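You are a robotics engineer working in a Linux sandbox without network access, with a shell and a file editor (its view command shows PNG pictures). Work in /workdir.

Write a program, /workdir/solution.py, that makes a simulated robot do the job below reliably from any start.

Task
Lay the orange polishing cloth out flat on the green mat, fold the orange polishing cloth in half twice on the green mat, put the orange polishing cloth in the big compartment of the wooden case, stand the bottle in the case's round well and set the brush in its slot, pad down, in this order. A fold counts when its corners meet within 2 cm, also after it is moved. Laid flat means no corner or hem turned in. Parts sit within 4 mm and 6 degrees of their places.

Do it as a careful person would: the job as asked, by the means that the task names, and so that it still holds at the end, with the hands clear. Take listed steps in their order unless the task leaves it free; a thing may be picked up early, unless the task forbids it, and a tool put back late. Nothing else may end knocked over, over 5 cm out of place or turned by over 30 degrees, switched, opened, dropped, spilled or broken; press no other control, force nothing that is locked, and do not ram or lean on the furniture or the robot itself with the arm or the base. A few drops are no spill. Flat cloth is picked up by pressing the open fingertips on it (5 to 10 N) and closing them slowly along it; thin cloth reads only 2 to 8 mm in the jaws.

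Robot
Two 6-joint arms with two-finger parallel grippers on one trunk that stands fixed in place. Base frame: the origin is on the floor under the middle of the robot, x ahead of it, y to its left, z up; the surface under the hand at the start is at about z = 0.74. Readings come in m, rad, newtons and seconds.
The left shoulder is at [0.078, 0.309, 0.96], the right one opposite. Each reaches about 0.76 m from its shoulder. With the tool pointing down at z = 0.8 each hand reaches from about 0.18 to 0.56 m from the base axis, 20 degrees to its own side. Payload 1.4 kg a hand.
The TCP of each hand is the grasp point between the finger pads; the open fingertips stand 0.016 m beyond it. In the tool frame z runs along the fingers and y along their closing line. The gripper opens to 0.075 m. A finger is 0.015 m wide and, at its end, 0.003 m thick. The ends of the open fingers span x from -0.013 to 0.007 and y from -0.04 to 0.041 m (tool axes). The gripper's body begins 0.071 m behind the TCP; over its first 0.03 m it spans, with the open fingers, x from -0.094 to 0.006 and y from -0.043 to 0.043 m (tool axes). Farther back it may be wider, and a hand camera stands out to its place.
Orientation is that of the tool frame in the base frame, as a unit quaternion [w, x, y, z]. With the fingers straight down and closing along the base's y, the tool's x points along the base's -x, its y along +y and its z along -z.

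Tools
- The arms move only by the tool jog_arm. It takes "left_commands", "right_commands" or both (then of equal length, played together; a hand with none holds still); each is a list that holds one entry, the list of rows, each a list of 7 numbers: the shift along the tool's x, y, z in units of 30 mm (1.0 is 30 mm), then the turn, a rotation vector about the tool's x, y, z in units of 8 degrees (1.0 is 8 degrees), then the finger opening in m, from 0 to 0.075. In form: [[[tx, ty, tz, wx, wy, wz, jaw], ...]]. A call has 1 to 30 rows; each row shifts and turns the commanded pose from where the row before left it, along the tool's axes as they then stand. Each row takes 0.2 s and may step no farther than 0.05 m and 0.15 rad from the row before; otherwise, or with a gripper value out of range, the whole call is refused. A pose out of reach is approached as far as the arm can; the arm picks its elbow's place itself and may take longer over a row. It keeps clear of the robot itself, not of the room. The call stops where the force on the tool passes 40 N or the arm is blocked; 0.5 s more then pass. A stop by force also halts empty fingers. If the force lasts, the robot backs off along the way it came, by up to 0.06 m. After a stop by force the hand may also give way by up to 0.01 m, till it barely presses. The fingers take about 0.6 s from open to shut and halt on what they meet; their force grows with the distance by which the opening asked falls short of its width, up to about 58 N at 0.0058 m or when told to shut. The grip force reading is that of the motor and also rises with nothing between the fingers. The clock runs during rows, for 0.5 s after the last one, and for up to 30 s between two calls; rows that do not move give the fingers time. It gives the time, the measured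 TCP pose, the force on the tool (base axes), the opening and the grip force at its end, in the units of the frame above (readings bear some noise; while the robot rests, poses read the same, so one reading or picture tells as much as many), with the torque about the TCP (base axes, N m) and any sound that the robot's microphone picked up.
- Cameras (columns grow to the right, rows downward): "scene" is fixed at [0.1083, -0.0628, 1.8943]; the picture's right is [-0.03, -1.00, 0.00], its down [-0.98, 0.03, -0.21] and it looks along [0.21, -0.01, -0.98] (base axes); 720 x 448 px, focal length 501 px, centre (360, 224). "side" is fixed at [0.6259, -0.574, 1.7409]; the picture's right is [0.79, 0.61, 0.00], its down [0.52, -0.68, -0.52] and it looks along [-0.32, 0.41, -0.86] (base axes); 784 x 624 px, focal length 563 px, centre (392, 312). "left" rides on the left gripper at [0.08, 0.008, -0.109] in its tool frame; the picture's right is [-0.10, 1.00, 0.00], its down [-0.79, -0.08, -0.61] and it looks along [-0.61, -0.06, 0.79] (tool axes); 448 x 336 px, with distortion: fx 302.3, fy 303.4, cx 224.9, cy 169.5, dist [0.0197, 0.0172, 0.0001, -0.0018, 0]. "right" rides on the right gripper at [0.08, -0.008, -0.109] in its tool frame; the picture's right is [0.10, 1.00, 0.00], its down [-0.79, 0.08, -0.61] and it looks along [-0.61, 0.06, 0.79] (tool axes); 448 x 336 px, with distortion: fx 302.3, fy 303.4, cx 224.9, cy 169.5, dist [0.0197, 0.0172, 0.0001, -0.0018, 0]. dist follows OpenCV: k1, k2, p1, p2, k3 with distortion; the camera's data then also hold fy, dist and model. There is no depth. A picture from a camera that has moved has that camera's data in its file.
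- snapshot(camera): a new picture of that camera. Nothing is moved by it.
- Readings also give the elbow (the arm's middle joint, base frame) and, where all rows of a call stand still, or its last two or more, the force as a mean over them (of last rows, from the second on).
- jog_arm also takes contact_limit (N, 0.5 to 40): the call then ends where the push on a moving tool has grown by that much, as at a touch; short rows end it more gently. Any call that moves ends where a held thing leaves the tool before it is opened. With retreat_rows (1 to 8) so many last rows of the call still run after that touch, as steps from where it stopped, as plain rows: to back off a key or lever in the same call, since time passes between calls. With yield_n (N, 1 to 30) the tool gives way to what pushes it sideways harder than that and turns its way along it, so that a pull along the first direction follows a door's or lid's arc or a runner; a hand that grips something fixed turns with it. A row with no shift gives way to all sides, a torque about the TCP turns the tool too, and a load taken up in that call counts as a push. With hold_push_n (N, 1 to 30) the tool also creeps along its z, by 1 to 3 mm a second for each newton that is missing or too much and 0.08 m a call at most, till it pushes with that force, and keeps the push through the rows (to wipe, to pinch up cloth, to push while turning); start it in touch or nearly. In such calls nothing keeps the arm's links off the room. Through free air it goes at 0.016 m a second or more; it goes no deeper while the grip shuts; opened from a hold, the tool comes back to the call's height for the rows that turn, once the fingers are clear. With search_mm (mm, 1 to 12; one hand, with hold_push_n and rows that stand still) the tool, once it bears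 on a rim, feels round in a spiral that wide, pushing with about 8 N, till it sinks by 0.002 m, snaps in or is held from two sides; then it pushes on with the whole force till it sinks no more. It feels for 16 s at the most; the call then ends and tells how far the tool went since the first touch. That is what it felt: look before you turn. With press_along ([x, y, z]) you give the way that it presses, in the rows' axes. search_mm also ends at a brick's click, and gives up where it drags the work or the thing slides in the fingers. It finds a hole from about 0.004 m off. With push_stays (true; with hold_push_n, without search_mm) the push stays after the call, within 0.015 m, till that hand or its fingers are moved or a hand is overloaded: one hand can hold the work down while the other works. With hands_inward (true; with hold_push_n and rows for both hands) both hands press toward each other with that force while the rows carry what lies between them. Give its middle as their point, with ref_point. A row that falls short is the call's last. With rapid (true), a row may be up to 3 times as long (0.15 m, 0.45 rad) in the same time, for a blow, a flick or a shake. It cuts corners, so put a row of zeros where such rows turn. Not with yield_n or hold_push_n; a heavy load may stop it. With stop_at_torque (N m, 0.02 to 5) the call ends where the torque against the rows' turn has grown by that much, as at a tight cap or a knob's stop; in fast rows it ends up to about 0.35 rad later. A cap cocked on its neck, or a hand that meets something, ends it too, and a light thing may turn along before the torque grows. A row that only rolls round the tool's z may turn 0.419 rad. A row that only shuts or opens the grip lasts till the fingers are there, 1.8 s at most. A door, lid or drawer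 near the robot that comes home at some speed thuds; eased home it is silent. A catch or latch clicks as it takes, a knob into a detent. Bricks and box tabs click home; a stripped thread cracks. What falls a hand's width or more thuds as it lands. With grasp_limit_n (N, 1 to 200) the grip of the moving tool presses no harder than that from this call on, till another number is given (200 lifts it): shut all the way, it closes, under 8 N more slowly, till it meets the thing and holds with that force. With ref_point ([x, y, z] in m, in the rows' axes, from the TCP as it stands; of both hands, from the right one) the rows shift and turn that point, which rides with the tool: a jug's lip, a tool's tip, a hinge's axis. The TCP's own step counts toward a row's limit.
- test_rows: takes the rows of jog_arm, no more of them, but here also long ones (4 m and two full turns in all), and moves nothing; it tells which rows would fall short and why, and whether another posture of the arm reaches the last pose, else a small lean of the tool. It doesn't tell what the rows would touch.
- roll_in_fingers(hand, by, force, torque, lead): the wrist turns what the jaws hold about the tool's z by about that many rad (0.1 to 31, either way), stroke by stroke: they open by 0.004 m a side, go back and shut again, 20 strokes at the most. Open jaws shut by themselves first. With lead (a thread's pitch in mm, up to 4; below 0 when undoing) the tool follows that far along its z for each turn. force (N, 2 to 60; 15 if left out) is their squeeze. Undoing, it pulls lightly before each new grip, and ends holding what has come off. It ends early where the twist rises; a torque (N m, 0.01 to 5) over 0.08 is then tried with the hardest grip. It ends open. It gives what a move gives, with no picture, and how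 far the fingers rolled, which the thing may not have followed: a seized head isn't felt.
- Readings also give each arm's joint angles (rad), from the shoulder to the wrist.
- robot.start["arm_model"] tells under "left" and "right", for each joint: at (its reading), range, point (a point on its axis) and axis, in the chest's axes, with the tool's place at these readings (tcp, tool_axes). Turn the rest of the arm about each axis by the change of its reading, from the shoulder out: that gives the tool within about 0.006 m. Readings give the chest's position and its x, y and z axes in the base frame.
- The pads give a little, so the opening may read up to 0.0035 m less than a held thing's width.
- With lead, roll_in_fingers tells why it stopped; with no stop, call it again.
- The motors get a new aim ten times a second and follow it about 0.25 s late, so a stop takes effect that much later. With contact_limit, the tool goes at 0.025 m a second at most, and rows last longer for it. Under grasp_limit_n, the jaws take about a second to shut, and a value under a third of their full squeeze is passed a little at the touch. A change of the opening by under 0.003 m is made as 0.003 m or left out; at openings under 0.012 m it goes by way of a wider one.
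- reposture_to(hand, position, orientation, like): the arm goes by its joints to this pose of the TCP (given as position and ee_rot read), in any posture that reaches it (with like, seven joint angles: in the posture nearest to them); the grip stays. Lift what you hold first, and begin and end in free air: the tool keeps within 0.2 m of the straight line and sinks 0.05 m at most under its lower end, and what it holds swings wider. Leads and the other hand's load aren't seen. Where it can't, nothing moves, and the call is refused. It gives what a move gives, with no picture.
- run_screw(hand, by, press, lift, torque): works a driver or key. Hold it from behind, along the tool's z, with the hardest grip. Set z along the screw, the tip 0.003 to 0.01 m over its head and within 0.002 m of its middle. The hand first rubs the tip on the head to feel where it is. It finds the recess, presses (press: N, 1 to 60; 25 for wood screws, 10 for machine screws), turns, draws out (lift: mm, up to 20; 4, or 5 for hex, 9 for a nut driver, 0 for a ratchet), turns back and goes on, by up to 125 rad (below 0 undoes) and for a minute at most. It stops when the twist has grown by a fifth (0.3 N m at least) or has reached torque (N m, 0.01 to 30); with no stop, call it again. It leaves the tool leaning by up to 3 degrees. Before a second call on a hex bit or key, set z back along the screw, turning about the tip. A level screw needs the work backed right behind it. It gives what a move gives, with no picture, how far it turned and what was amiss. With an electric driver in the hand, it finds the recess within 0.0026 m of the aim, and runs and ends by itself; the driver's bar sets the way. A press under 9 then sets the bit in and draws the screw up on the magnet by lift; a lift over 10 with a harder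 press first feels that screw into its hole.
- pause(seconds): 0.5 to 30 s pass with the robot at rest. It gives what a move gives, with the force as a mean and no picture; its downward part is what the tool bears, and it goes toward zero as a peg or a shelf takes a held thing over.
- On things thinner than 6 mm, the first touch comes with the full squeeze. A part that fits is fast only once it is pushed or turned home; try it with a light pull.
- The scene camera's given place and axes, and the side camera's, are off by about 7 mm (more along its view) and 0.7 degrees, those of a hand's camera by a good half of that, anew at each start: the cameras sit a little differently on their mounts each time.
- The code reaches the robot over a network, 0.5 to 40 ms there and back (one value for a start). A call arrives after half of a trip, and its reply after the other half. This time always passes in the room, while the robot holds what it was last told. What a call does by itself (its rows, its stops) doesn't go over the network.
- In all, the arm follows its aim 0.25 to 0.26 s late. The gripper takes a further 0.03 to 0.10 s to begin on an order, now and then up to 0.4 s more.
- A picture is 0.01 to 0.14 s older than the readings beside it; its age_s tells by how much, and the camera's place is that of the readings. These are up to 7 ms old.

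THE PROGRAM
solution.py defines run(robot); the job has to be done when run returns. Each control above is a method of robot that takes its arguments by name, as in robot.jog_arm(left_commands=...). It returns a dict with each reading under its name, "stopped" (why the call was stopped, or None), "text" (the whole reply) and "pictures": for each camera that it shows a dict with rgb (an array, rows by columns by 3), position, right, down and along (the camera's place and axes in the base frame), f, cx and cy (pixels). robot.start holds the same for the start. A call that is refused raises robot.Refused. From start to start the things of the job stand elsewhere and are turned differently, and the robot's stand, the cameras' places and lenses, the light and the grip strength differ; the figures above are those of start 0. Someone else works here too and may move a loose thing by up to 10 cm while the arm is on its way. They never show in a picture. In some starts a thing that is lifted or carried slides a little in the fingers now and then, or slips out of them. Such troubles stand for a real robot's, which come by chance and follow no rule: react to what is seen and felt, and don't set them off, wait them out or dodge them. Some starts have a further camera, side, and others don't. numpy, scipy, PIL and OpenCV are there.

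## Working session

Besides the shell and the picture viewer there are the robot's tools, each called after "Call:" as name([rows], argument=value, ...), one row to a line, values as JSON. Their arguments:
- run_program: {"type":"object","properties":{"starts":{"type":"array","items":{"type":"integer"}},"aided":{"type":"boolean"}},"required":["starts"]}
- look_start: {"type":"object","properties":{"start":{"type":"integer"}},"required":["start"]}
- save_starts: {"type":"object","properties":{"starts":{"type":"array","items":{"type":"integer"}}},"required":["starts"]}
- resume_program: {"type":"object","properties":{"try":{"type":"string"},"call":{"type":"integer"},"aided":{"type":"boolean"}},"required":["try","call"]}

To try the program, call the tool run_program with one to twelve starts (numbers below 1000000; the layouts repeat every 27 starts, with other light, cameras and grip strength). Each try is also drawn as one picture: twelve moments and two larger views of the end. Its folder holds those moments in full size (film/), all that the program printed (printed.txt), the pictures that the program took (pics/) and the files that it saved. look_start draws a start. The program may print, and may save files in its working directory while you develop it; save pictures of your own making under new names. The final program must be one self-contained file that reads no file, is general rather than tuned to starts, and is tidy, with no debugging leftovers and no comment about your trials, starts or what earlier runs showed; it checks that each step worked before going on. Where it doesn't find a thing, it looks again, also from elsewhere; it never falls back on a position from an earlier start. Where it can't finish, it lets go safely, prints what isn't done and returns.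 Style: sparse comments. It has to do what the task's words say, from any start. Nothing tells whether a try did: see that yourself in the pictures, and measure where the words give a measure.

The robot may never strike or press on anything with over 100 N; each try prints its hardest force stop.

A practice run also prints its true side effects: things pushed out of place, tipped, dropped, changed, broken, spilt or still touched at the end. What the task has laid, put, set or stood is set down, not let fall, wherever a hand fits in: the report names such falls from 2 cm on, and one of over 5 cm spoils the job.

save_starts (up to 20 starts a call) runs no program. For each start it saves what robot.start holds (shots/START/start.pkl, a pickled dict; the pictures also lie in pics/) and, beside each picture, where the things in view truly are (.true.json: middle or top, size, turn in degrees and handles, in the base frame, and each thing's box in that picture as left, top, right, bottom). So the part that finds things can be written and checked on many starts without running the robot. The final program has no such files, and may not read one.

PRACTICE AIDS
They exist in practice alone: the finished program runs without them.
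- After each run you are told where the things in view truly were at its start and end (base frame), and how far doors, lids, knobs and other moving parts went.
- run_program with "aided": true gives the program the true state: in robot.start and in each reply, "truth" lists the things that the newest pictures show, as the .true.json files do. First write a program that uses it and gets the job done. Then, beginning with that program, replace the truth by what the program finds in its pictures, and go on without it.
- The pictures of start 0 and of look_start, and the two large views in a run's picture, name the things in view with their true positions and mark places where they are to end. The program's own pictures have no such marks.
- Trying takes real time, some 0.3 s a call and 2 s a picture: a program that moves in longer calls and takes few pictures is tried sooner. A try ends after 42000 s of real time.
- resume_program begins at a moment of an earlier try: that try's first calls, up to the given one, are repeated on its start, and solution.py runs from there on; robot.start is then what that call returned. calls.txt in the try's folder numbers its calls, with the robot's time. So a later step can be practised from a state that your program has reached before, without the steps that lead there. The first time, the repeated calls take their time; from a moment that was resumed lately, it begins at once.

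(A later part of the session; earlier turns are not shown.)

```bash
cd /workdir; for d in runs/027*; do echo == $d; cat $d/log.txt | cut -c1-170; done
```

```text
== runs/027_start0
[37 43s] cal open 0.26 top 51 [[-64,-187,1],[-23,-261,1],[55,-355,1],[12,-259,1]] w [749, 749]
[40 44s] free area 0.24 stray 49 open 0.26 top 51 [[-64,-187,1],[-23,-261,1],[55,-355,1],[12,-259,1]] w [749, 749]
   take right [12, -419] c2 miss 77 body -3.1 tilt 0.00 gap 40 w 19
[53 69s] trail right far 0.258 open 0.30 top 41 [[-110,33,10],[-58,-40,1],[56,-164,1],[30,-50,1]] w [251, 19]
   take left [-106, 35] c0 miss 4 body 0.0 tilt 0.40 gap 36 w 19
[61 84s]   hang 0.244 open 0.21 top 242 [[-163,176,238],[-190,44,46],[-145,-85,170],[-134,-3,125]] w [19, 19]
[67 91s] folded open 0.46 top 42 [[75,176,40],[-77,49,19],[43,-93,5],[49,0,0]] w [19, 247]
   corners [([91, -100], 259, 3.5, 0.94, ''), ([-76, 46], 196, 8.8, 0.96, 'T'), ([50, -95], 256, 11.0, 0.89, 'T')]
   take right [-72, 53] c1 miss 6 body -0.8 tilt 0.40 gap 46 w 19
[75 110s]   hang 0.192 open 0.18 top 256 [[153,149,229],[151,-74,208],[188,-75,36],[197,117,111]] w [19, 19]
[85 124s] free area 0.80 stray 29 open 0.77 top 26 [[-99,151,20],[-143,-70,19],[97,-133,2],[78,100,20]] w [255, 251]
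[85 124s] relay clean False open 0.77 top 26 [[-99,151,20],[-143,-70,19],[97,-133,2],[78,100,20]] w [255, 251]
   take left [-100, 139] c0 miss 12 body 0.8 tilt 0.30 gap 46 w 27
   take right [-145, -63] c1 miss 7 body -0.8 tilt 0.30 gap 46 w 19
[94 144s]   hang 0.182 open 0.16 top 248 [[-163,140,237],[-180,-63,205],[-130,-101,47],[-114,122,92]] w [27, 19]
[101 154s] free area 0.59 stray 21 open 0.58 top 29 [[68,142,12],[51,-66,1],[-60,-113,1],[-17,113,1]] w [247, 247]
   take right [-60, -114] c2 miss 0 body 0.0 tilt 0.00 gap 40 w 23
[114 182s] trail right far 0.310 open 0.41 top 40 [[23,139,12],[10,-38,1],[59,-203,40],[-41,-30,3]] w [247, 23]
   take left [26, 130] c0 miss 9 body -0.5 tilt 0.45 gap 36 w 23
[122 196s]   hang 0.292 open 0.15 top 225 [[-159,219,211],[-164,49,76],[-162,-144,223],[-155,52,90]] w [23, 23]
[128 205s] folded open 0.46 top 29 [[80,217,18],[-44,44,2],[96,-141,18],[-28,49,2]] w [23, 251]
   corners [([87, 184], 7, 20.8, 0.99, ''), ([-41, 43], 184, 32.2, 0.9, 'T'), ([98, -142], 323, 38.5, 1.0, 'T')]
[135 215s] trail left far 0.255 open 0.35 top 69 [[69,364,66],[-19,197,1],[16,71,6],[-47,203,32]] w [23, 251]
   take right [14, 75] c2 miss 4 body 0.0 tilt 0.00 gap 36 w 84
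[143 229s]   hang 0.242 open 0.20 top 238 [[-165,194,215],[-171,76,44],[-148,-124,171],[-166,-11,152]] w [23, 84]
[149 238s] folded open 0.55 top 37 [[106,194,14],[-80,77,12],[52,-128,1],[35,-4,1]] w [251, 84]
   corners [([-81, 77], 235, 4.4, 0.94, 'T'), ([50, -128], 54, 11.1, 0.98, 'T'), ([8, -93], 79, 17.1, 0.69, '')]
   take left [-78, 69] c1 miss 8 body 0.8 tilt 0.35 gap 46 w 23
[157 257s]   hang 0.202 open 0.17 top 256 [[172,98,44],[160,152,218],[153,-54,173],[175,35,210]] w [19, 84]
[167 272s] free area 0.49 stray 17 open 0.51 top 27 [[103,133,5],[-131,155,3],[-45,11,1],[-80,55,20]] w [255, 251]
   take right [107, 137] c0 miss 5 body -3.1 tilt 0.40 gap 40 w 23
[180 302s] trail right far 0.287 open 0.35 top 34 [[53,-187,34],[16,36,24],[-54,93,1],[-37,-26,5]] w [255, 23]
   take left [-56, 95] c2 miss 2 body 0.0 tilt 0.35 gap 36 w 68
[188 317s]   hang 0.275 open 0.19 top 243 [[-163,-120,229],[-142,103,238],[-162,194,239],[-187,45,69]] w [23, 23]
[194 325s] folded open 0.49 top 44 [[98,-114,17],[109,105,29],[80,191,44],[-41,50,15]] w [23, 255]
   corners [([103, -117], 290, 16.5, 1.0, 'T'), ([-52, 27], 201, 22.1, 0.76, ''), ([-48, 78], 164, 24.0, 0.99, '')]
[201 334s] trail left far 0.258 open 0.30 top 78 [[-11,90,1],[36,203,32],[56,346,79],[12,192,5]] w [23, 255]
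   take right [35, 79] c0 miss 47 body -3.1 tilt 0.00 gap 36 w 15
[209 352s]   hang 0.246 open 0.15 top 241 [[-179,-92,191],[-157,61,79],[-161,179,238],[-167,22,73]] w [23, 15]
[215 361s] folded open 0.47 top 22 [[55,-94,14],[-36,67,1],[114,199,5],[-45,33,6]] w [255, 15]
   corners [([123, 206], 295, 17.2, 0.98, ''), ([-31, 72], 196, 19.4, 0.78, 'T'), ([93, -28], 59, 32.1, 0.5, '')]
[222 371s] trail right far 0.287 open 0.36 top 25 [[52,-146,11],[11,-47,1],[-117,61,9],[22,-64,1]] w [255, 15]
   take left [-117, 59] c2 miss 2 body 0.0 tilt 0.30 gap 36 w 27
[230 390s]   hang 0.269 open 0.15 top 232 [[-168,-79,194],[-147,58,88],[-149,205,219],[-159,38,87]] w [27, 15]
[236 397s] folded open 0.34 top 33 [[57,-87,7],[-1,56,1],[90,201,23],[-17,34,5]] w [27, 255]
   corners [([84, -125], 294, 24.2, 0.98, ''), ([-9, 70], 135, 31.1, 1.0, ''), ([96, 160], 15, 49.9, 0.76, '')]
[243 407s] trail left far 0.288 open 0.39 top 70 [[-106,89,16],[51,195,8],[76,355,70],[62,154,1]] w [27, 255]
   take right [-106, 98] c0 miss 9 body 0.0 tilt 0.00 gap 36 w 19
[251 422s]   hang 0.266 open 0.17 top 237 [[-153,-107,231],[-153,42,100],[-149,200,217],[-160,-5,126]] w [27, 19]
[257 430s] folded open 0.32 top 32 [[90,-106,30],[18,48,1],[88,202,10],[34,5,1]] w [247, 19]
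   corners [([73, 190], 290, 13.6, 1.0, ''), ([86, -12], 87, 18.5, 0.98, ''), ([91, 202], 302, 19.3, 0.95, 'T')]
[264 441s] trail right far 0.296 open 0.38 top 37 [[60,-175,36],[18,-2,15],[-115,74,8],[36,-52,1]] w [247, 19]
   take left [-116, 72] c2 miss 2 body 0.0 tilt 0.25 gap 36 w 19
[272 455s]   hang 0.276 open 0.17 top 232 [[-149,-109,230],[-148,54,100],[-160,205,226],[-154,2,127]] w [19, 19]
[278 463s] folded open 0.33 top 31 [[102,-121,24],[-3,55,1],[80,204,30],[42,4,3]] w [19, 251]
   corners [([74, -124], 299, 10.6, 1.0, ''), ([102, -129], 304, 13.7, 1.0, 'T'), ([-3, 44], 158, 23.2, 0.99, '')]
[285 473s] trail left far 0.293 open 0.30 top 72 [[-65,61,22],[24,179,34],[61,355,73],[29,176,1]] w [19, 251]
   take right [-85, 73] c0 miss 23 body 0.0 tilt 0.00 gap 36 w 15
[293 493s]   hang 0.277 open 0.18 top 228 [[-173,-131,160],[-125,88,83],[-158,204,225],[-148,3,122]] w [19, 15]
[299 502s] folded open 0.51 top 27 [[37,-138,1],[-7,79,1],[133,198,1],[19,12,2]] w [251, 15]
   corners [([36, -141], 62, 18.3, 1.0, 'T'), ([46, -79], 50, 20.7, -0.57, ''), ([-41, 41], 195, 33.9, 0.89, '')]
[306 512s] trail right far 0.304 open 0.38 top 28 [[-2,-168,1],[-37,-27,1],[-2,128,14],[-5,-67,9]] w [251, 15]
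   take left [-3, 126] c2 miss 2 body -0.1 tilt 0.45 gap 36 w 23
[314 531s]   hang 0.288 open 0.18 top 235 [[-159,-134,160],[-147,88,74],[-165,203,235],[-168,10,116]] w [23, 15]
[320 539s] folded open 0.51 top 39 [[36,-140,1],[-15,71,3],[75,198,39],[20,12,5]] w [23, 255]
   corners [([37, -141], 324, 4.9, 0.8, 'T'), ([103, -94], 273, 13.0, 1.0, ''), ([-31, 101], 139, 19.6, 1.0, '')]
[327 549s] trail left far 0.302 open 0.32 top 73 [[-47,45,1],[12,183,26],[52,347,74],[-11,151,15]] w [23, 255]
   take right [-21, 41] c0 miss 26 body -3.1 tilt 0.00 gap 36 w 19
[335 572s]   hang 0.290 open 0.22 top 232 [[-156,-134,213],[-175,38,102],[-161,202,233],[-180,35,107]] w [23, 19]
[341 581s] folded open 0.39 top 30 [[83,-137,16],[6,41,1],[111,194,17],[-8,25,8]] w [255, 19]
   corners [([98, -73], 40, 14.8, 0.07, ''), ([-9, 52], 188, 26.8, 0.84, ''), ([-9, -11], 137, 39.5, 0.99, '')]
[348 591s] trail right far 0.298 open 0.36 top 39 [[65,-197,27],[5,-33,9],[-6,122,19],[-29,-73,1]] w [255, 19]
   not there
EXC <run_path>.Failed: dev limit [('main', 1155), ('spread', 1064), ('second_corner', 997), ('trail', 952), ('carry', 661), ('move', 496)]
== runs/027_start12
[37 46s] cal open 0.25 top 53 [[-56,-160,1],[-60,-242,1],[-8,-356,1],[-19,-248,1]] w [750, 750]
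[40 47s] free area 0.25 stray 47 open 0.25 top 53 [[-56,-160,1],[-60,-242,1],[-8,-356,1],[-19,-248,1]] w [750, 750]
   take right [-69, -389] c2 miss 69 body 0.0 tilt 0.00 gap 40 w 21
[53 77s] trail right far 0.235 open 0.31 top 47 [[-28,-46,1],[-67,-117,2],[67,-283,1],[57,-177,1]] w [252, 21]
   take left [-27, -45] c0 miss 1 body 0.0 tilt 0.35 gap 36 w 21
[61 92s]   hang 0.224 open 0.20 top 247 [[-173,141,234],[-149,23,26],[-173,-180,147],[-154,-53,167]] w [21, 21]
[67 101s] folded open 0.66 top 39 [[70,135,39],[-106,22,3],[27,-187,9],[64,-57,0]] w [21, 252]
   corners [([-105, 22], 212, 2.5, 0.98, 'T'), ([30, -189], 311, 2.6, 0.76, 'T'), ([116, -87], 206, 15.4, 0.93, '')]
   ! 70 right hand out of reach, approached as far as the arm can: row 2 (row 2: the arm would meet the other arm; short by 0.012 m and 0.0 rad)
   take right [-106, 22] c1 miss 0 body -0.8 tilt 0.35 gap 46 w 462
   ! 72 right hand out of reach, approached as far as the arm can: row 1 (row 1: the arm would meet the other arm; short by 0.02 m and 0.087 rad)
   ! 75 right hand out of reach, approached as far as the arm can: row 2 (row 2: the arm would meet the other arm; short by 0.006 m and 0.0 rad)
   take right [-107, 24] c1 miss 1 body -0.8 tilt 0.35 gap 56 w 561
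   ! 77 right hand out of reach, approached as far as the arm can: row 1 (row 1: the arm would meet the other arm; short by 0.022 m and 0.087 rad)
   ! 80 right hand out of reach, approached as far as the arm can: row 2 (row 2: the arm would meet the other arm; short by 0.009 m and 0.0 rad)
   take right [-108, 23] c1 miss 2 body -0.8 tilt 0.35 gap 66 w 657
   ! 82 right hand out of reach, approached as far as the arm can: row 1 (row 1: the arm would meet the other arm; short by 0.02 m and 0.07 rad)
   ! 84 right hand out of reach, approached as far as the arm can: row 1 (row 1: the arm would meet the other arm; short by 0.019 m and 0.07 rad)
[89 127s] trail left far 0.310 open 0.55 top 73 [[44,235,74],[-9,93,1],[-41,-85,7],[-26,69,1]] w [21, 252]
   take right [-37, -84] c2 miss 3 body 0.0 tilt 0.00 gap 36 w 18
[97 140s]   hang 0.300 open 0.15 top 235 [[-173,177,235],[-151,8,59],[-162,-177,212],[-137,1,67]] w [21, 18]
[103 148s] folded open 0.51 top 26 [[96,182,17],[-71,7,8],[78,-178,14],[-44,1,1]] w [249, 18]
   corners [([-71, 9], 218, 9.2, 0.95, 'T'), ([97, 172], 318, 15.4, 1.0, ''), ([91, -179], 34, 45.1, 0.99, '')]
   take left [-74, 5] c1 miss 3 body 0.8 tilt 0.30 gap 46 w 27
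[111 168s]   hang 0.200 open 0.15 top 252 [[184,109,24],[167,114,213],[161,-113,204],[176,82,230]] w [27, 18]
[121 182s] free area 0.55 stray 141 open 0.55 top 19 [[110,154,19],[-129,116,8],[-121,-114,7],[-94,85,8]] w [252, 249]
   take right [-130, 117] c1 miss 1 body 0.0 tilt 0.00 gap 40 w 18
   ! stopped 131 stopped in row 6 (right hand): the held thing left the tool; the commanded pose is now the measured one
the right hand lost its hold
[134 210s] free area 0.54 stray 123 open 0.54 top 19 [[94,169,18],[-135,114,7],[-122,-112,6],[-95,90,3]] w [252, 6]
   take right [-120, -113] c2 miss 2 body 0.0 tilt 0.00 gap 40 w 27
[147 234s] trail right far 0.298 open 0.47 top 42 [[21,43,6],[-36,-153,1],[44,-273,42],[-10,-129,12]] w [252, 27]
   take left [19, 35] c0 miss 8 body 0.0 tilt 0.25 gap 36 w 23
[155 248s]   hang 0.284 open 0.17 top 237 [[-163,185,213],[-156,7,72],[-164,-147,237],[-158,3,122]] w [24, 27]
[161 257s] folded open 0.50 top 32 [[79,185,19],[-30,9,1],[96,-161,20],[0,3,9]] w [24, 249]
   corners [([107, -166], 317, 18.3, 0.99, ''), ([25, 97], 79, 33.4, -0.45, ''), ([90, 110], 40, 72.9, -0.99, '')]
[168 267s] trail left far 0.306 open 0.43 top 66 [[63,249,60],[-46,88,0],[-10,-85,16],[-43,88,8]] w [24, 249]
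   take right [12, -82] c2 miss 22 body -3.1 tilt 0.00 gap 36 w 0
   take right [10, -84] c2 miss 24 body -3.1 tilt 0.00 gap 46 w 21
[184 305s]   hang 0.290 open 0.21 top 231 [[-161,186,212],[-175,3,84],[-149,-162,214],[-159,14,110]] w [24, 21]
[190 314s] folded open 0.48 top 31 [[110,174,11],[-30,0,1],[85,-160,16],[-10,0,9]] w [255, 21]
   corners [([110, 168], 309, 30.2, 1.0, 'T'), ([46, -145], 38, 32.5, 0.98, ''), ([89, -199], 59, 81.6, 1.0, '')]
[197 324s] trail right far 0.301 open 0.48 top 37 [[60,47,16],[-69,-114,1],[64,-286,24],[-32,-129,9]] w [255, 21]
   take left [60, 36] c0 miss 10 body -0.1 tilt 0.65 gap 36 w 23
[205 339s]   hang 0.285 open 0.20 top 236 [[-157,176,236],[-159,3,75],[-148,-158,214],[-144,8,94]] w [24, 21]
[211 347s] folded open 0.48 top 42 [[85,173,42],[-48,16,1],[89,-159,1],[-18,9,1]] w [24, 252]
   corners [([-52, 2], 201, 8.6, 1.0, ''), ([103, -136], 286, 17.9, 1.0, ''), ([91, 133], 18, 48.3, -0.85, '')]
   take right [-52, 6] c1 miss 11 body -0.8 tilt 0.40 gap 46 w 27
[219 366s]   hang 0.190 open 0.15 top 248 [[159,126,229],[173,-88,212],[162,-114,56],[179,-75,225]] w [24, 30]
[229 380s] free area 0.48 stray 114 open 0.50 top 17 [[-88,139,15],[-122,-80,1],[84,-168,8],[-86,-68,1]] w [252, 246]
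   take right [-87, 119] c0 miss 19 body -3.1 tilt 0.25 gap 40 w 27
[243 415s] trail right far 0.270 open 0.38 top 42 [[66,-314,28],[30,-109,1],[-112,-47,11],[-7,-121,2]] w [252, 27]
   take left [-114, -54] c2 miss 7 body 0.0 tilt 0.20 gap 36 w 18
[251 434s]   hang 0.256 open 0.16 top 239 [[-147,-171,207],[-161,-25,86],[-160,178,206],[-172,-7,93]] w [18, 27]
[257 442s] folded open 0.45 top 35 [[91,-173,8],[-26,-23,1],[83,177,17],[-34,-2,8]] w [18, 246]
   corners [([-42, -13], 194, 15.3, 0.82, ''), ([64, 96], 43, 19.4, 0.96, ''), ([87, 166], 33, 23.3, 0.98, '')]
[264 453s] trail left far 0.248 open 0.31 top 66 [[6,-34,14],[-58,101,1],[71,254,59],[-48,91,12]] w [18, 246]
   take right [1, -34] c0 miss 5 body 0.0 tilt 0.15 gap 36 w 23
[272 466s]   hang 0.236 open 0.19 top 240 [[-149,-139,224],[-184,15,47],[-159,170,205],[-182,-42,156]] w [18, 24]
[278 475s] folded open 0.45 top 40 [[91,-136,27],[-71,19,5],[74,165,8],[24,-37,10]] w [246, 24]
   corners [([79, 148], 258, 6.6, 0.82, ''), ([84, -110], 1, 17.7, 0.2, ''), ([-66, 19], 198, 20.0, 0.92, 'T')]
[285 485s] trail right far 0.268 open 0.35 top 40 [[67,-288,40],[-25,-105,5],[-99,-46,3],[24,-181,8]] w [246, 24]
   take left [-101, -44] c2 miss 2 body 0.0 tilt 0.15 gap 36 w 21
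[293 500s]   hang 0.254 open 0.19 top 240 [[-148,-149,227],[-168,7,51],[-145,160,218],[-177,-50,159]] w [21, 24]
[299 508s] folded open 0.48 top 36 [[103,-154,7],[-73,7,6],[97,159,23],[22,-44,10]] w [21, 255]
   corners [([93, -146], 279, 16.3, 1.0, ''), ([-11, -77], 232, 16.8, -0.23, ''), ([-7, -75], 229, 19.6, 0.37, '')]
[306 519s] trail left far 0.274 open 0.26 top 63 [[-26,-56,7],[-52,84,1],[76,229,63],[-38,72,11]] w [21, 255]
   take right [-30, -54] c0 miss 4 body 0.0 tilt 0.00 gap 36 w 23
[314 537s]   hang 0.270 open 0.20 top 247 [[-155,-156,225],[-178,-23,90],[-146,167,218],[-186,-41,148]] w [21, 24]
[320 546s] folded open 0.35 top 48 [[88,-154,30],[-39,-5,5],[84,175,16],[-2,-31,11]] w [249, 24]
   corners [([27, -96], 67, 11.1, 1.0, ''), ([81, 154], 282, 12.2, 0.98, ''), ([-35, -7], 171, 15.2, 0.98, 'T')]
[327 556s] trail right far 0.325 open 0.36 top 39 [[64,-288,39],[-51,-159,4],[4,60,1],[-42,-140,10]] w [249, 24]
   take left [1, 60] c2 miss 2 body 0.0 tilt 0.10 gap 36 w 18
[335 574s]   hang 0.313 open 0.16 top 238 [[-152,-176,226],[-181,-20,86],[-169,191,208],[-175,-20,130]] w [18, 24]
[341 583s] folded open 0.44 top 25 [[96,-171,20],[-46,-9,6],[70,188,14],[-8,-8,10]] w [18, 252]
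   corners [([-42, -8], 213, 18.7, 0.93, 'T'), ([24, 91], 95, 19.1, 0.37, ''), ([102, -128], 292, 30.6, 0.77, '')]
   take right [-39, 1] c1 miss 12 body -0.8 tilt 0.30 gap 46 w 42
EXC <run_path>.Failed: dev limit [('main', 1155), ('spread', 1065), ('lay', 969), ('sweep', 960), ('carry', 661), ('move', 496)]
== runs/027_start17
[37 47s] cal open 0.28 top 52 [[-15,-243,1],[23,-321,1],[75,-412,1],[41,-324,1]] w [750, 750]
[40 48s] free area 0.26 stray 35 open 0.28 top 52 [[-15,-243,1],[23,-321,1],[75,-412,1],[41,-324,1]] w [750, 750]
   take right [63, -313] c3 miss 24 body -3.1 tilt 0.20 gap 40 w 0
   take right [72, -305] c3 miss 31 body -3.1 tilt 0.25 gap 50 w 23
[62 91s] trail right far 0.262 open 0.40 top 46 [[67,-107,1],[-38,29,7],[18,-80,1],[60,-227,21]] w [253, 23]
   take left [-40, 28] c1 miss 1 body 0.0 tilt 0.35 gap 36 w 18
[70 106s]   hang 0.254 open 0.20 top 228 [[-145,-1,75],[-159,185,225],[-143,35,37],[-153,-103,212]] w [18, 23]
[76 114s] folded open 0.38 top 38 [[15,-5,1],[88,183,31],[-31,55,11],[106,-88,10]] w [18, 253]
   corners [([-31, 55], 156, 3.4, 0.92, 'T'), ([112, -111], 272, 27.9, 1.0, ''), ([83, 188], 29, 69.1, 1.0, 'T')]
[83 124s] trail left far 0.268 open 0.45 top 66 [[-41,57,1],[72,248,66],[-13,110,1],[-56,-3,1]] w [18, 253]
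   take right [-57, -15] c3 miss 11 body 0.0 tilt 0.15 gap 36 w 16
[91 138s]   hang 0.251 open 0.25 top 228 [[-120,13,72],[-139,178,208],[-180,28,50],[-150,-126,199]] w [18, 14]
[97 146s] folded open 0.55 top 32 [[-27,13,1],[120,171,1],[-82,29,9],[90,-116,2]] w [248, 14]
   corners [([-82, 31], 208, 1.7, 0.96, 'T'), ([102, -112], 27, 6.9, 0.76, ''), ([125, 171], 264, 12.1, 1.0, 'T')]
   take left [-83, 27] c2 miss 2 body 0.8 tilt 0.45 gap 46 w 18
[105 166s]   hang 0.200 open 0.13 top 234 [[172,-103,40],[184,139,25],[172,149,208],[166,-81,190]] w [18, 14]
[115 181s] free area 0.87 stray 17 open 0.85 top 18 [[68,-133,2],[113,117,5],[-136,135,1],[-127,-68,1]] w [251, 253]
[115 181s]   stretch misfit 24 moves 65 open 0.85 top 18 [[68,-133,2],[113,117,5],[-136,135,1],[-127,-68,1]] w [251, 253]
[122 194s]   stretch misfit 28 moves 40 open 0.84 top 25 [[82,-102,2],[112,144,4],[-130,142,10],[-126,-66,1]] w [0, 0]
[129 208s]   stretch misfit 23 moves 34 open 0.93 top 21 [[115,-87,2],[113,165,5],[-142,155,7],[-101,-65,1]] w [0, 0]
[136 221s]   stretch misfit 23 moves 30 open 0.92 top 10 [[91,-98,2],[107,151,4],[-142,155,10],[-123,-67,1]] w [0, 0]
[143 234s] relay clean True open 0.95 top 13 [[116,-87,2],[110,162,4],[-143,156,6],[-104,-68,1]] w [0, 0]
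   take left [-140, 155] c2 miss 2 body 0.8 tilt 0.30 gap 46 w 18
   take right [-103, -89] c3 miss 20 body -0.8 tilt 0.30 gap 46 w 21
[152 253s]   hang 0.225 open 0.15 top 238 [[176,-117,62],[176,131,25],[171,156,208],[182,-76,195]] w [18, 21]
[165 270s] free area 0.86 stray 13 open 0.83 top 23 [[85,-119,2],[120,131,5],[-131,157,5],[-54,-72,1]] w [246, 253]
[165 270s]   stretch misfit 45 moves 43 open 0.83 top 23 [[85,-119,2],[120,131,5],[-131,157,5],[-54,-72,1]] w [246, 253]
[172 283s]   stretch misfit 36 moves 48 open 0.78 top 21 [[72,-94,3],[119,153,4],[-125,170,4],[-64,-55,1]] w [0, 0]
[179 297s]   stretch misfit 33 moves 54 open 0.83 top 18 [[117,-85,1],[117,162,4],[-135,164,5],[-64,-57,1]] w [0, 0]
[186 310s]   stretch misfit 23 moves 40 open 0.84 top 19 [[81,-100,3],[103,144,4],[-132,148,1],[-103,-88,1]] w [0, 0]
[193 324s] relay clean False open 0.88 top 15 [[111,-89,2],[106,158,4],[-143,151,2],[-74,-81,1]] w [0, 0]
   take left [-141, 152] c2 miss 2 body 0.8 tilt 0.30 gap 46 w 21
   take right [-104, -84] c3 miss 30 body -0.8 tilt 0.30 gap 46 w 30
[202 348s]   hang 0.233 open 0.19 top 238 [[-117,-115,56],[-123,128,20],[-166,159,206],[-158,-80,222]] w [21, 30]
[209 358s] free area 0.76 stray 6 open 0.73 top 32 [[-65,-116,1],[-100,136,1],[80,162,2],[99,-75,6]] w [251, 251]
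[209 358s]   stretch misfit 44 moves 73 open 0.73 top 32 [[-65,-116,1],[-100,136,1],[80,162,2],[99,-75,6]] w [251, 251]
[216 372s]   stretch misfit 58 moves 77 open 0.65 top 16 [[-60,-99,1],[-120,137,1],[51,156,2],[103,-67,1]] w [0, 0]
[223 386s]   stretch misfit 52 moves 78 open 0.66 top 16 [[-122,-72,1],[-60,168,1],[111,144,2],[52,-78,1]] w [0, 0]
[230 400s]   stretch misfit 66 moves 78 open 0.66 top 17 [[-67,-96,1],[-126,140,1],[36,160,4],[99,-62,1]] w [0, 0]
[237 414s] relay clean True open 0.66 top 17 [[-118,-66,1],[-60,173,1],[106,153,1],[55,-72,1]] w [0, 0]
   take left [-60, 173] c1 miss 0 body 0.8 tilt 0.30 gap 46 w 18
   take right [-118, -67] c0 miss 1 body -0.8 tilt 0.30 gap 46 w 21
[246 438s]   hang 0.233 open 0.15 top 238 [[191,-84,217],[186,162,209],[207,169,24],[193,-71,34]] w [18, 23]
[259 455s] free area 0.93 stray 12 open 0.89 top 18 [[-64,-91,1],[-129,153,1],[125,169,1],[114,-75,1]] w [248, 253]
[259 455s]   stretch misfit 24 moves 44 open 0.89 top 18 [[-64,-91,1],[-129,153,1],[125,169,1],[114,-75,1]] w [248, 253]
[266 468s]   stretch misfit 29 moves 45 open 0.85 top 17 [[-102,-90,1],[-133,156,1],[114,153,1],[82,-80,1]] w [0, 0]
[273 482s]   stretch misfit 12 moves 32 open 0.94 top 15 [[-89,-92,1],[-139,157,1],[114,169,1],[119,-73,1]] w [0, 0]
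[280 495s]   stretch misfit 16 moves 30 open 0.92 top 15 [[-120,-93,1],[-140,156,1],[111,158,1],[95,-83,1]] w [0, 0]
   take right [-109, -97] c0 miss 15 body 0.0 tilt 0.00 gap 40 w 21
[300 533s] trail right far 0.274 open 0.37 top 32 [[64,-256,14],[-50,-88,1],[-34,39,6],[-32,-99,1]] w [251, 21]
   take left [-16, 47] c2 miss 19 body 0.0 tilt 0.45 gap 36 w 23
[308 553s]   hang 0.264 open 0.22 top 225 [[-159,-135,196],[-169,74,84],[-172,187,208],[-174,33,70]] w [23, 21]
[314 562s] folded open 0.42 top 32 [[75,-133,2],[-32,74,1],[76,183,16],[-8,27,0]] w [23, 251]
   corners [([-38, 92], 145, 9.8, 0.99, ''), ([87, -144], 308, 58.7, 1.0, ''), ([77, 197], 34, 94.2, 1.0, '')]
[321 572s] trail left far 0.295 open 0.42 top 66 [[34,-70,1],[-11,102,1],[59,249,52],[-31,74,0]] w [23, 251]
   take right [32, -70] c0 miss 2 body 0.0 tilt 0.40 gap 36 w 21
[329 592s]   hang 0.279 open 0.21 top 225 [[-165,-128,208],[-168,68,88],[-169,193,208],[-173,38,67]] w [23, 21]
EXC <run_path>.Failed: dev limit [('main', 1155), ('spread', 1064), ('second_corner', 1008), ('survey', 869), ('overview', 528)]
== runs/027_start21
[37 42s] cal open 0.26 top 51 [[-92,-168,1],[-90,-254,1],[-19,-360,1],[-39,-237,1]] w [752, 752]
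[40 43s] free area 0.25 stray 53 open 0.26 top 51 [[-92,-168,1],[-90,-254,1],[-19,-360,1],[-39,-237,1]] w [752, 752]
   take right [-20, -362] c2 miss 2 body -3.1 tilt 0.05 gap 40 w 11
[53 68s] trail right far 0.248 open 0.38 top 40 [[-15,22,1],[-59,-31,3],[56,-122,1],[72,-160,1]] w [248, 12]
   take left [-15, 22] c0 miss 0 body -0.6 tilt 0.65 gap 36 w 20
[61 82s]   hang 0.237 open 0.18 top 234 [[-169,170,223],[-159,57,24],[-120,-77,113],[-164,-38,122]] w [20, 12]
   ! 62 left hand out of reach, approached as far as the arm can: row 11 (row 11: the arm is stretched; short by 0.015 m and 0.052 rad)
[67 91s] folded open 0.65 top 34 [[73,174,18],[-105,61,3],[24,-62,1],[12,-26,1]] w [20, 252]
   corners [([-105, 61], 200, 2.9, 0.99, 'T'), ([106, -92], 246, 6.1, 0.99, ''), ([67, 165], 14, 7.0, 0.89, '')]
   take right [-105, 62] c1 miss 1 body -0.8 tilt 0.40 gap 46 w 23
[75 111s]   hang 0.202 open 0.14 top 238 [[117,138,209],[127,-81,205],[81,-70,34],[115,146,38]] w [20, 24]
[85 125s] free area 0.93 stray 11 open 0.90 top 19 [[-121,151,2],[-119,-87,1],[90,-128,4],[125,118,1]] w [248, 248]
[85 125s]   stretch misfit 31 moves 47 open 0.90 top 19 [[-121,151,2],[-119,-87,1],[90,-128,4],[125,118,1]] w [248, 248]
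[92 139s]   stretch misfit 4 moves 13 open 1.00 top 12 [[-134,157,1],[-144,-90,12],[110,-102,3],[115,151,1]] w [0, 0]
[99 152s]   stretch misfit 5 moves 10 open 0.98 top 12 [[-137,160,1],[-134,-93,12],[121,-97,4],[116,154,1]] w [0, 0]
[99 152s] FLAT open 0.98 top 12 [[-137,160,1],[-134,-93,12],[121,-97,4],[116,154,1]] w [0, 0]
== runs/027_start5
[37 46s] cal open 0.23 top 53 [[-15,-194,1],[3,-272,1],[50,-391,1],[29,-266,10]] w [750, 750]
[40 46s] free area 0.24 stray 50 open 0.23 top 53 [[-15,-194,1],[3,-272,1],[50,-391,1],[29,-266,10]] w [750, 750]
   take right [48, -394] c2 miss 3 body -3.1 tilt 0.00 gap 40 w 19
[53 76s] trail right far 0.266 open 0.39 top 43 [[-8,-45,1],[-79,-112,3],[44,-258,1],[23,-240,1]] w [251, 19]
   take left [-7, -44] c0 miss 1 body 0.0 tilt 0.25 gap 36 w 21
[61 95s]   hang 0.251 open 0.15 top 226 [[-150,114,225],[-154,-8,30],[-131,-179,116],[-150,-109,135]] w [21, 19]
[67 102s] folded open 0.65 top 31 [[93,113,31],[-108,0,6],[42,-147,1],[26,-106,0]] w [21, 249]
   corners [([-112, 3], 216, 4.7, 0.99, 'T'), ([99, -159], 252, 9.0, 0.99, ''), ([42, -178], 274, 24.8, 0.39, '')]
   take right [-108, 1] c1 miss 1 body -0.8 tilt 0.35 gap 46 w 19
[75 122s]   hang 0.197 open 0.17 top 256 [[169,89,230],[175,-145,209],[150,-118,28],[162,80,65]] w [21, 19]
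[85 137s] free area 0.99 stray 15 open 0.96 top 16 [[-119,89,7],[-141,-146,2],[111,-179,10],[124,69,1]] w [253, 253]
[85 137s]   stretch misfit 15 moves 25 open 0.96 top 16 [[-119,89,7],[-141,-146,2],[111,-179,10],[124,69,1]] w [253, 253]
[92 148s]   stretch misfit 13 moves 16 open 0.95 top 14 [[-131,93,4],[-135,-154,1],[118,-167,10],[116,79,1]] w [0, 0]
[99 159s]   stretch misfit 4 moves 6 open 0.99 top 9 [[-131,93,6],[-134,-158,5],[122,-163,9],[119,88,1]] w [0, 0]
[99 159s] FLAT open 0.99 top 9 [[-131,93,6],[-134,-158,5],[122,-163,9],[119,88,1]] w [0, 0]
== runs/027_start8
[37 48s] cal open 0.35 top 49 [[15,-226,1],[44,-301,1],[135,-421,1],[-51,-340,1]] w [750, 750]
[40 48s] free area 0.36 stray 25 open 0.35 top 49 [[15,-226,1],[44,-301,1],[135,-421,1],[-51,-340,1]] w [750, 750]
   take right [-52, -342] c3 miss 1 body 0.0 tilt 0.00 gap 40 w 0
   take right [-55, -328] c3 miss 1 body 0.0 tilt 0.00 gap 50 w 15
[62 95s] trail right far 0.258 open 0.40 top 53 [[-10,-111,1],[-35,15,1],[-32,-33,1],[70,-249,16]] w [251, 15]
   take left [-41, 24] c1 miss 10 body 0.0 tilt 0.15 gap 36 w 0
   take left [-42, 20] c1 miss 34 body 0.0 tilt 0.20 gap 46 w 22
[78 128s]   hang 0.240 open 0.22 top 227 [[-138,35,55],[-158,188,175],[-144,61,60],[-156,-114,200]] w [22, 15]
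[84 137s] folded open 0.43 top 36 [[-23,31,1],[51,192,1],[-36,62,20],[92,-111,1]] w [22, 248]
   corners [([51, 198], 53, 8.5, 0.85, 'T'), ([88, 180], 26, 17.4, 0.98, ''), ([-40, 18], 184, 18.9, 0.7, '')]
[91 147s] trail left far 0.268 open 0.31 top 64 [[-17,71,9],[26,241,33],[-18,113,3],[-62,-19,1]] w [22, 248]
   take right [-62, -22] c3 miss 2 body 0.0 tilt 0.00 gap 36 w 19
[99 160s]   hang 0.254 open 0.19 top 240 [[-171,19,60],[-176,193,175],[-173,46,81],[-172,-116,221]] w [22, 19]
[105 169s] folded open 0.45 top 38 [[-76,26,6],[56,197,1],[-44,57,1],[68,-114,25]] w [251, 19]
   corners [([-76, 27], 200, 2.8, 1.0, 'T'), ([53, 201], 297, 6.4, 0.97, 'T'), ([106, 179], 274, 6.6, 0.99, '')]
   take left [-77, 25] c0 miss 1 body 0.8 tilt 0.40 gap 46 w 19
[113 188s]   hang 0.198 open 0.13 top 259 [[164,146,214],[174,106,26],[184,-12,62],[153,-70,225]] w [19, 19]
[123 202s] free area 0.89 stray 14 open 0.87 top 31 [[-133,145,2],[118,152,1],[86,-47,1],[-107,-103,1]] w [245, 245]
[123 202s]   stretch misfit 25 moves 30 open 0.87 top 31 [[-133,145,2],[118,152,1],[86,-47,1],[-107,-103,1]] w [245, 245]
[130 213s]   stretch misfit 11 moves 21 open 0.93 top 16 [[-126,148,3],[123,142,1],[116,-79,1],[-119,-99,2]] w [0, 0]
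[137 225s]   stretch misfit 4 moves 9 open 0.99 top 7 [[-131,159,3],[122,157,1],[120,-95,1],[-133,-92,1]] w [0, 0]
[137 225s] FLAT open 0.99 top 7 [[-131,159,3],[122,157,1],[120,-95,1],[-133,-92,1]] w [0, 0]
```

```bash
cd /workdir && L=survey S=5:21 H=0.2 V=0 python3 tools/side.py 8 190 runs/027_start17 && cp view/t.png view/a.png && L=survey S=5:21 H=0.2 V=1 python3 tools/side.py 8 190 runs/027_start17 && python3 -c "
import cv2,numpy as np
cv2.imwrite('view/t.png',np.vstack([cv2.imread('view/a.png'),cv2.imread('view/t.png')]))"
```

```text
(no output)
```

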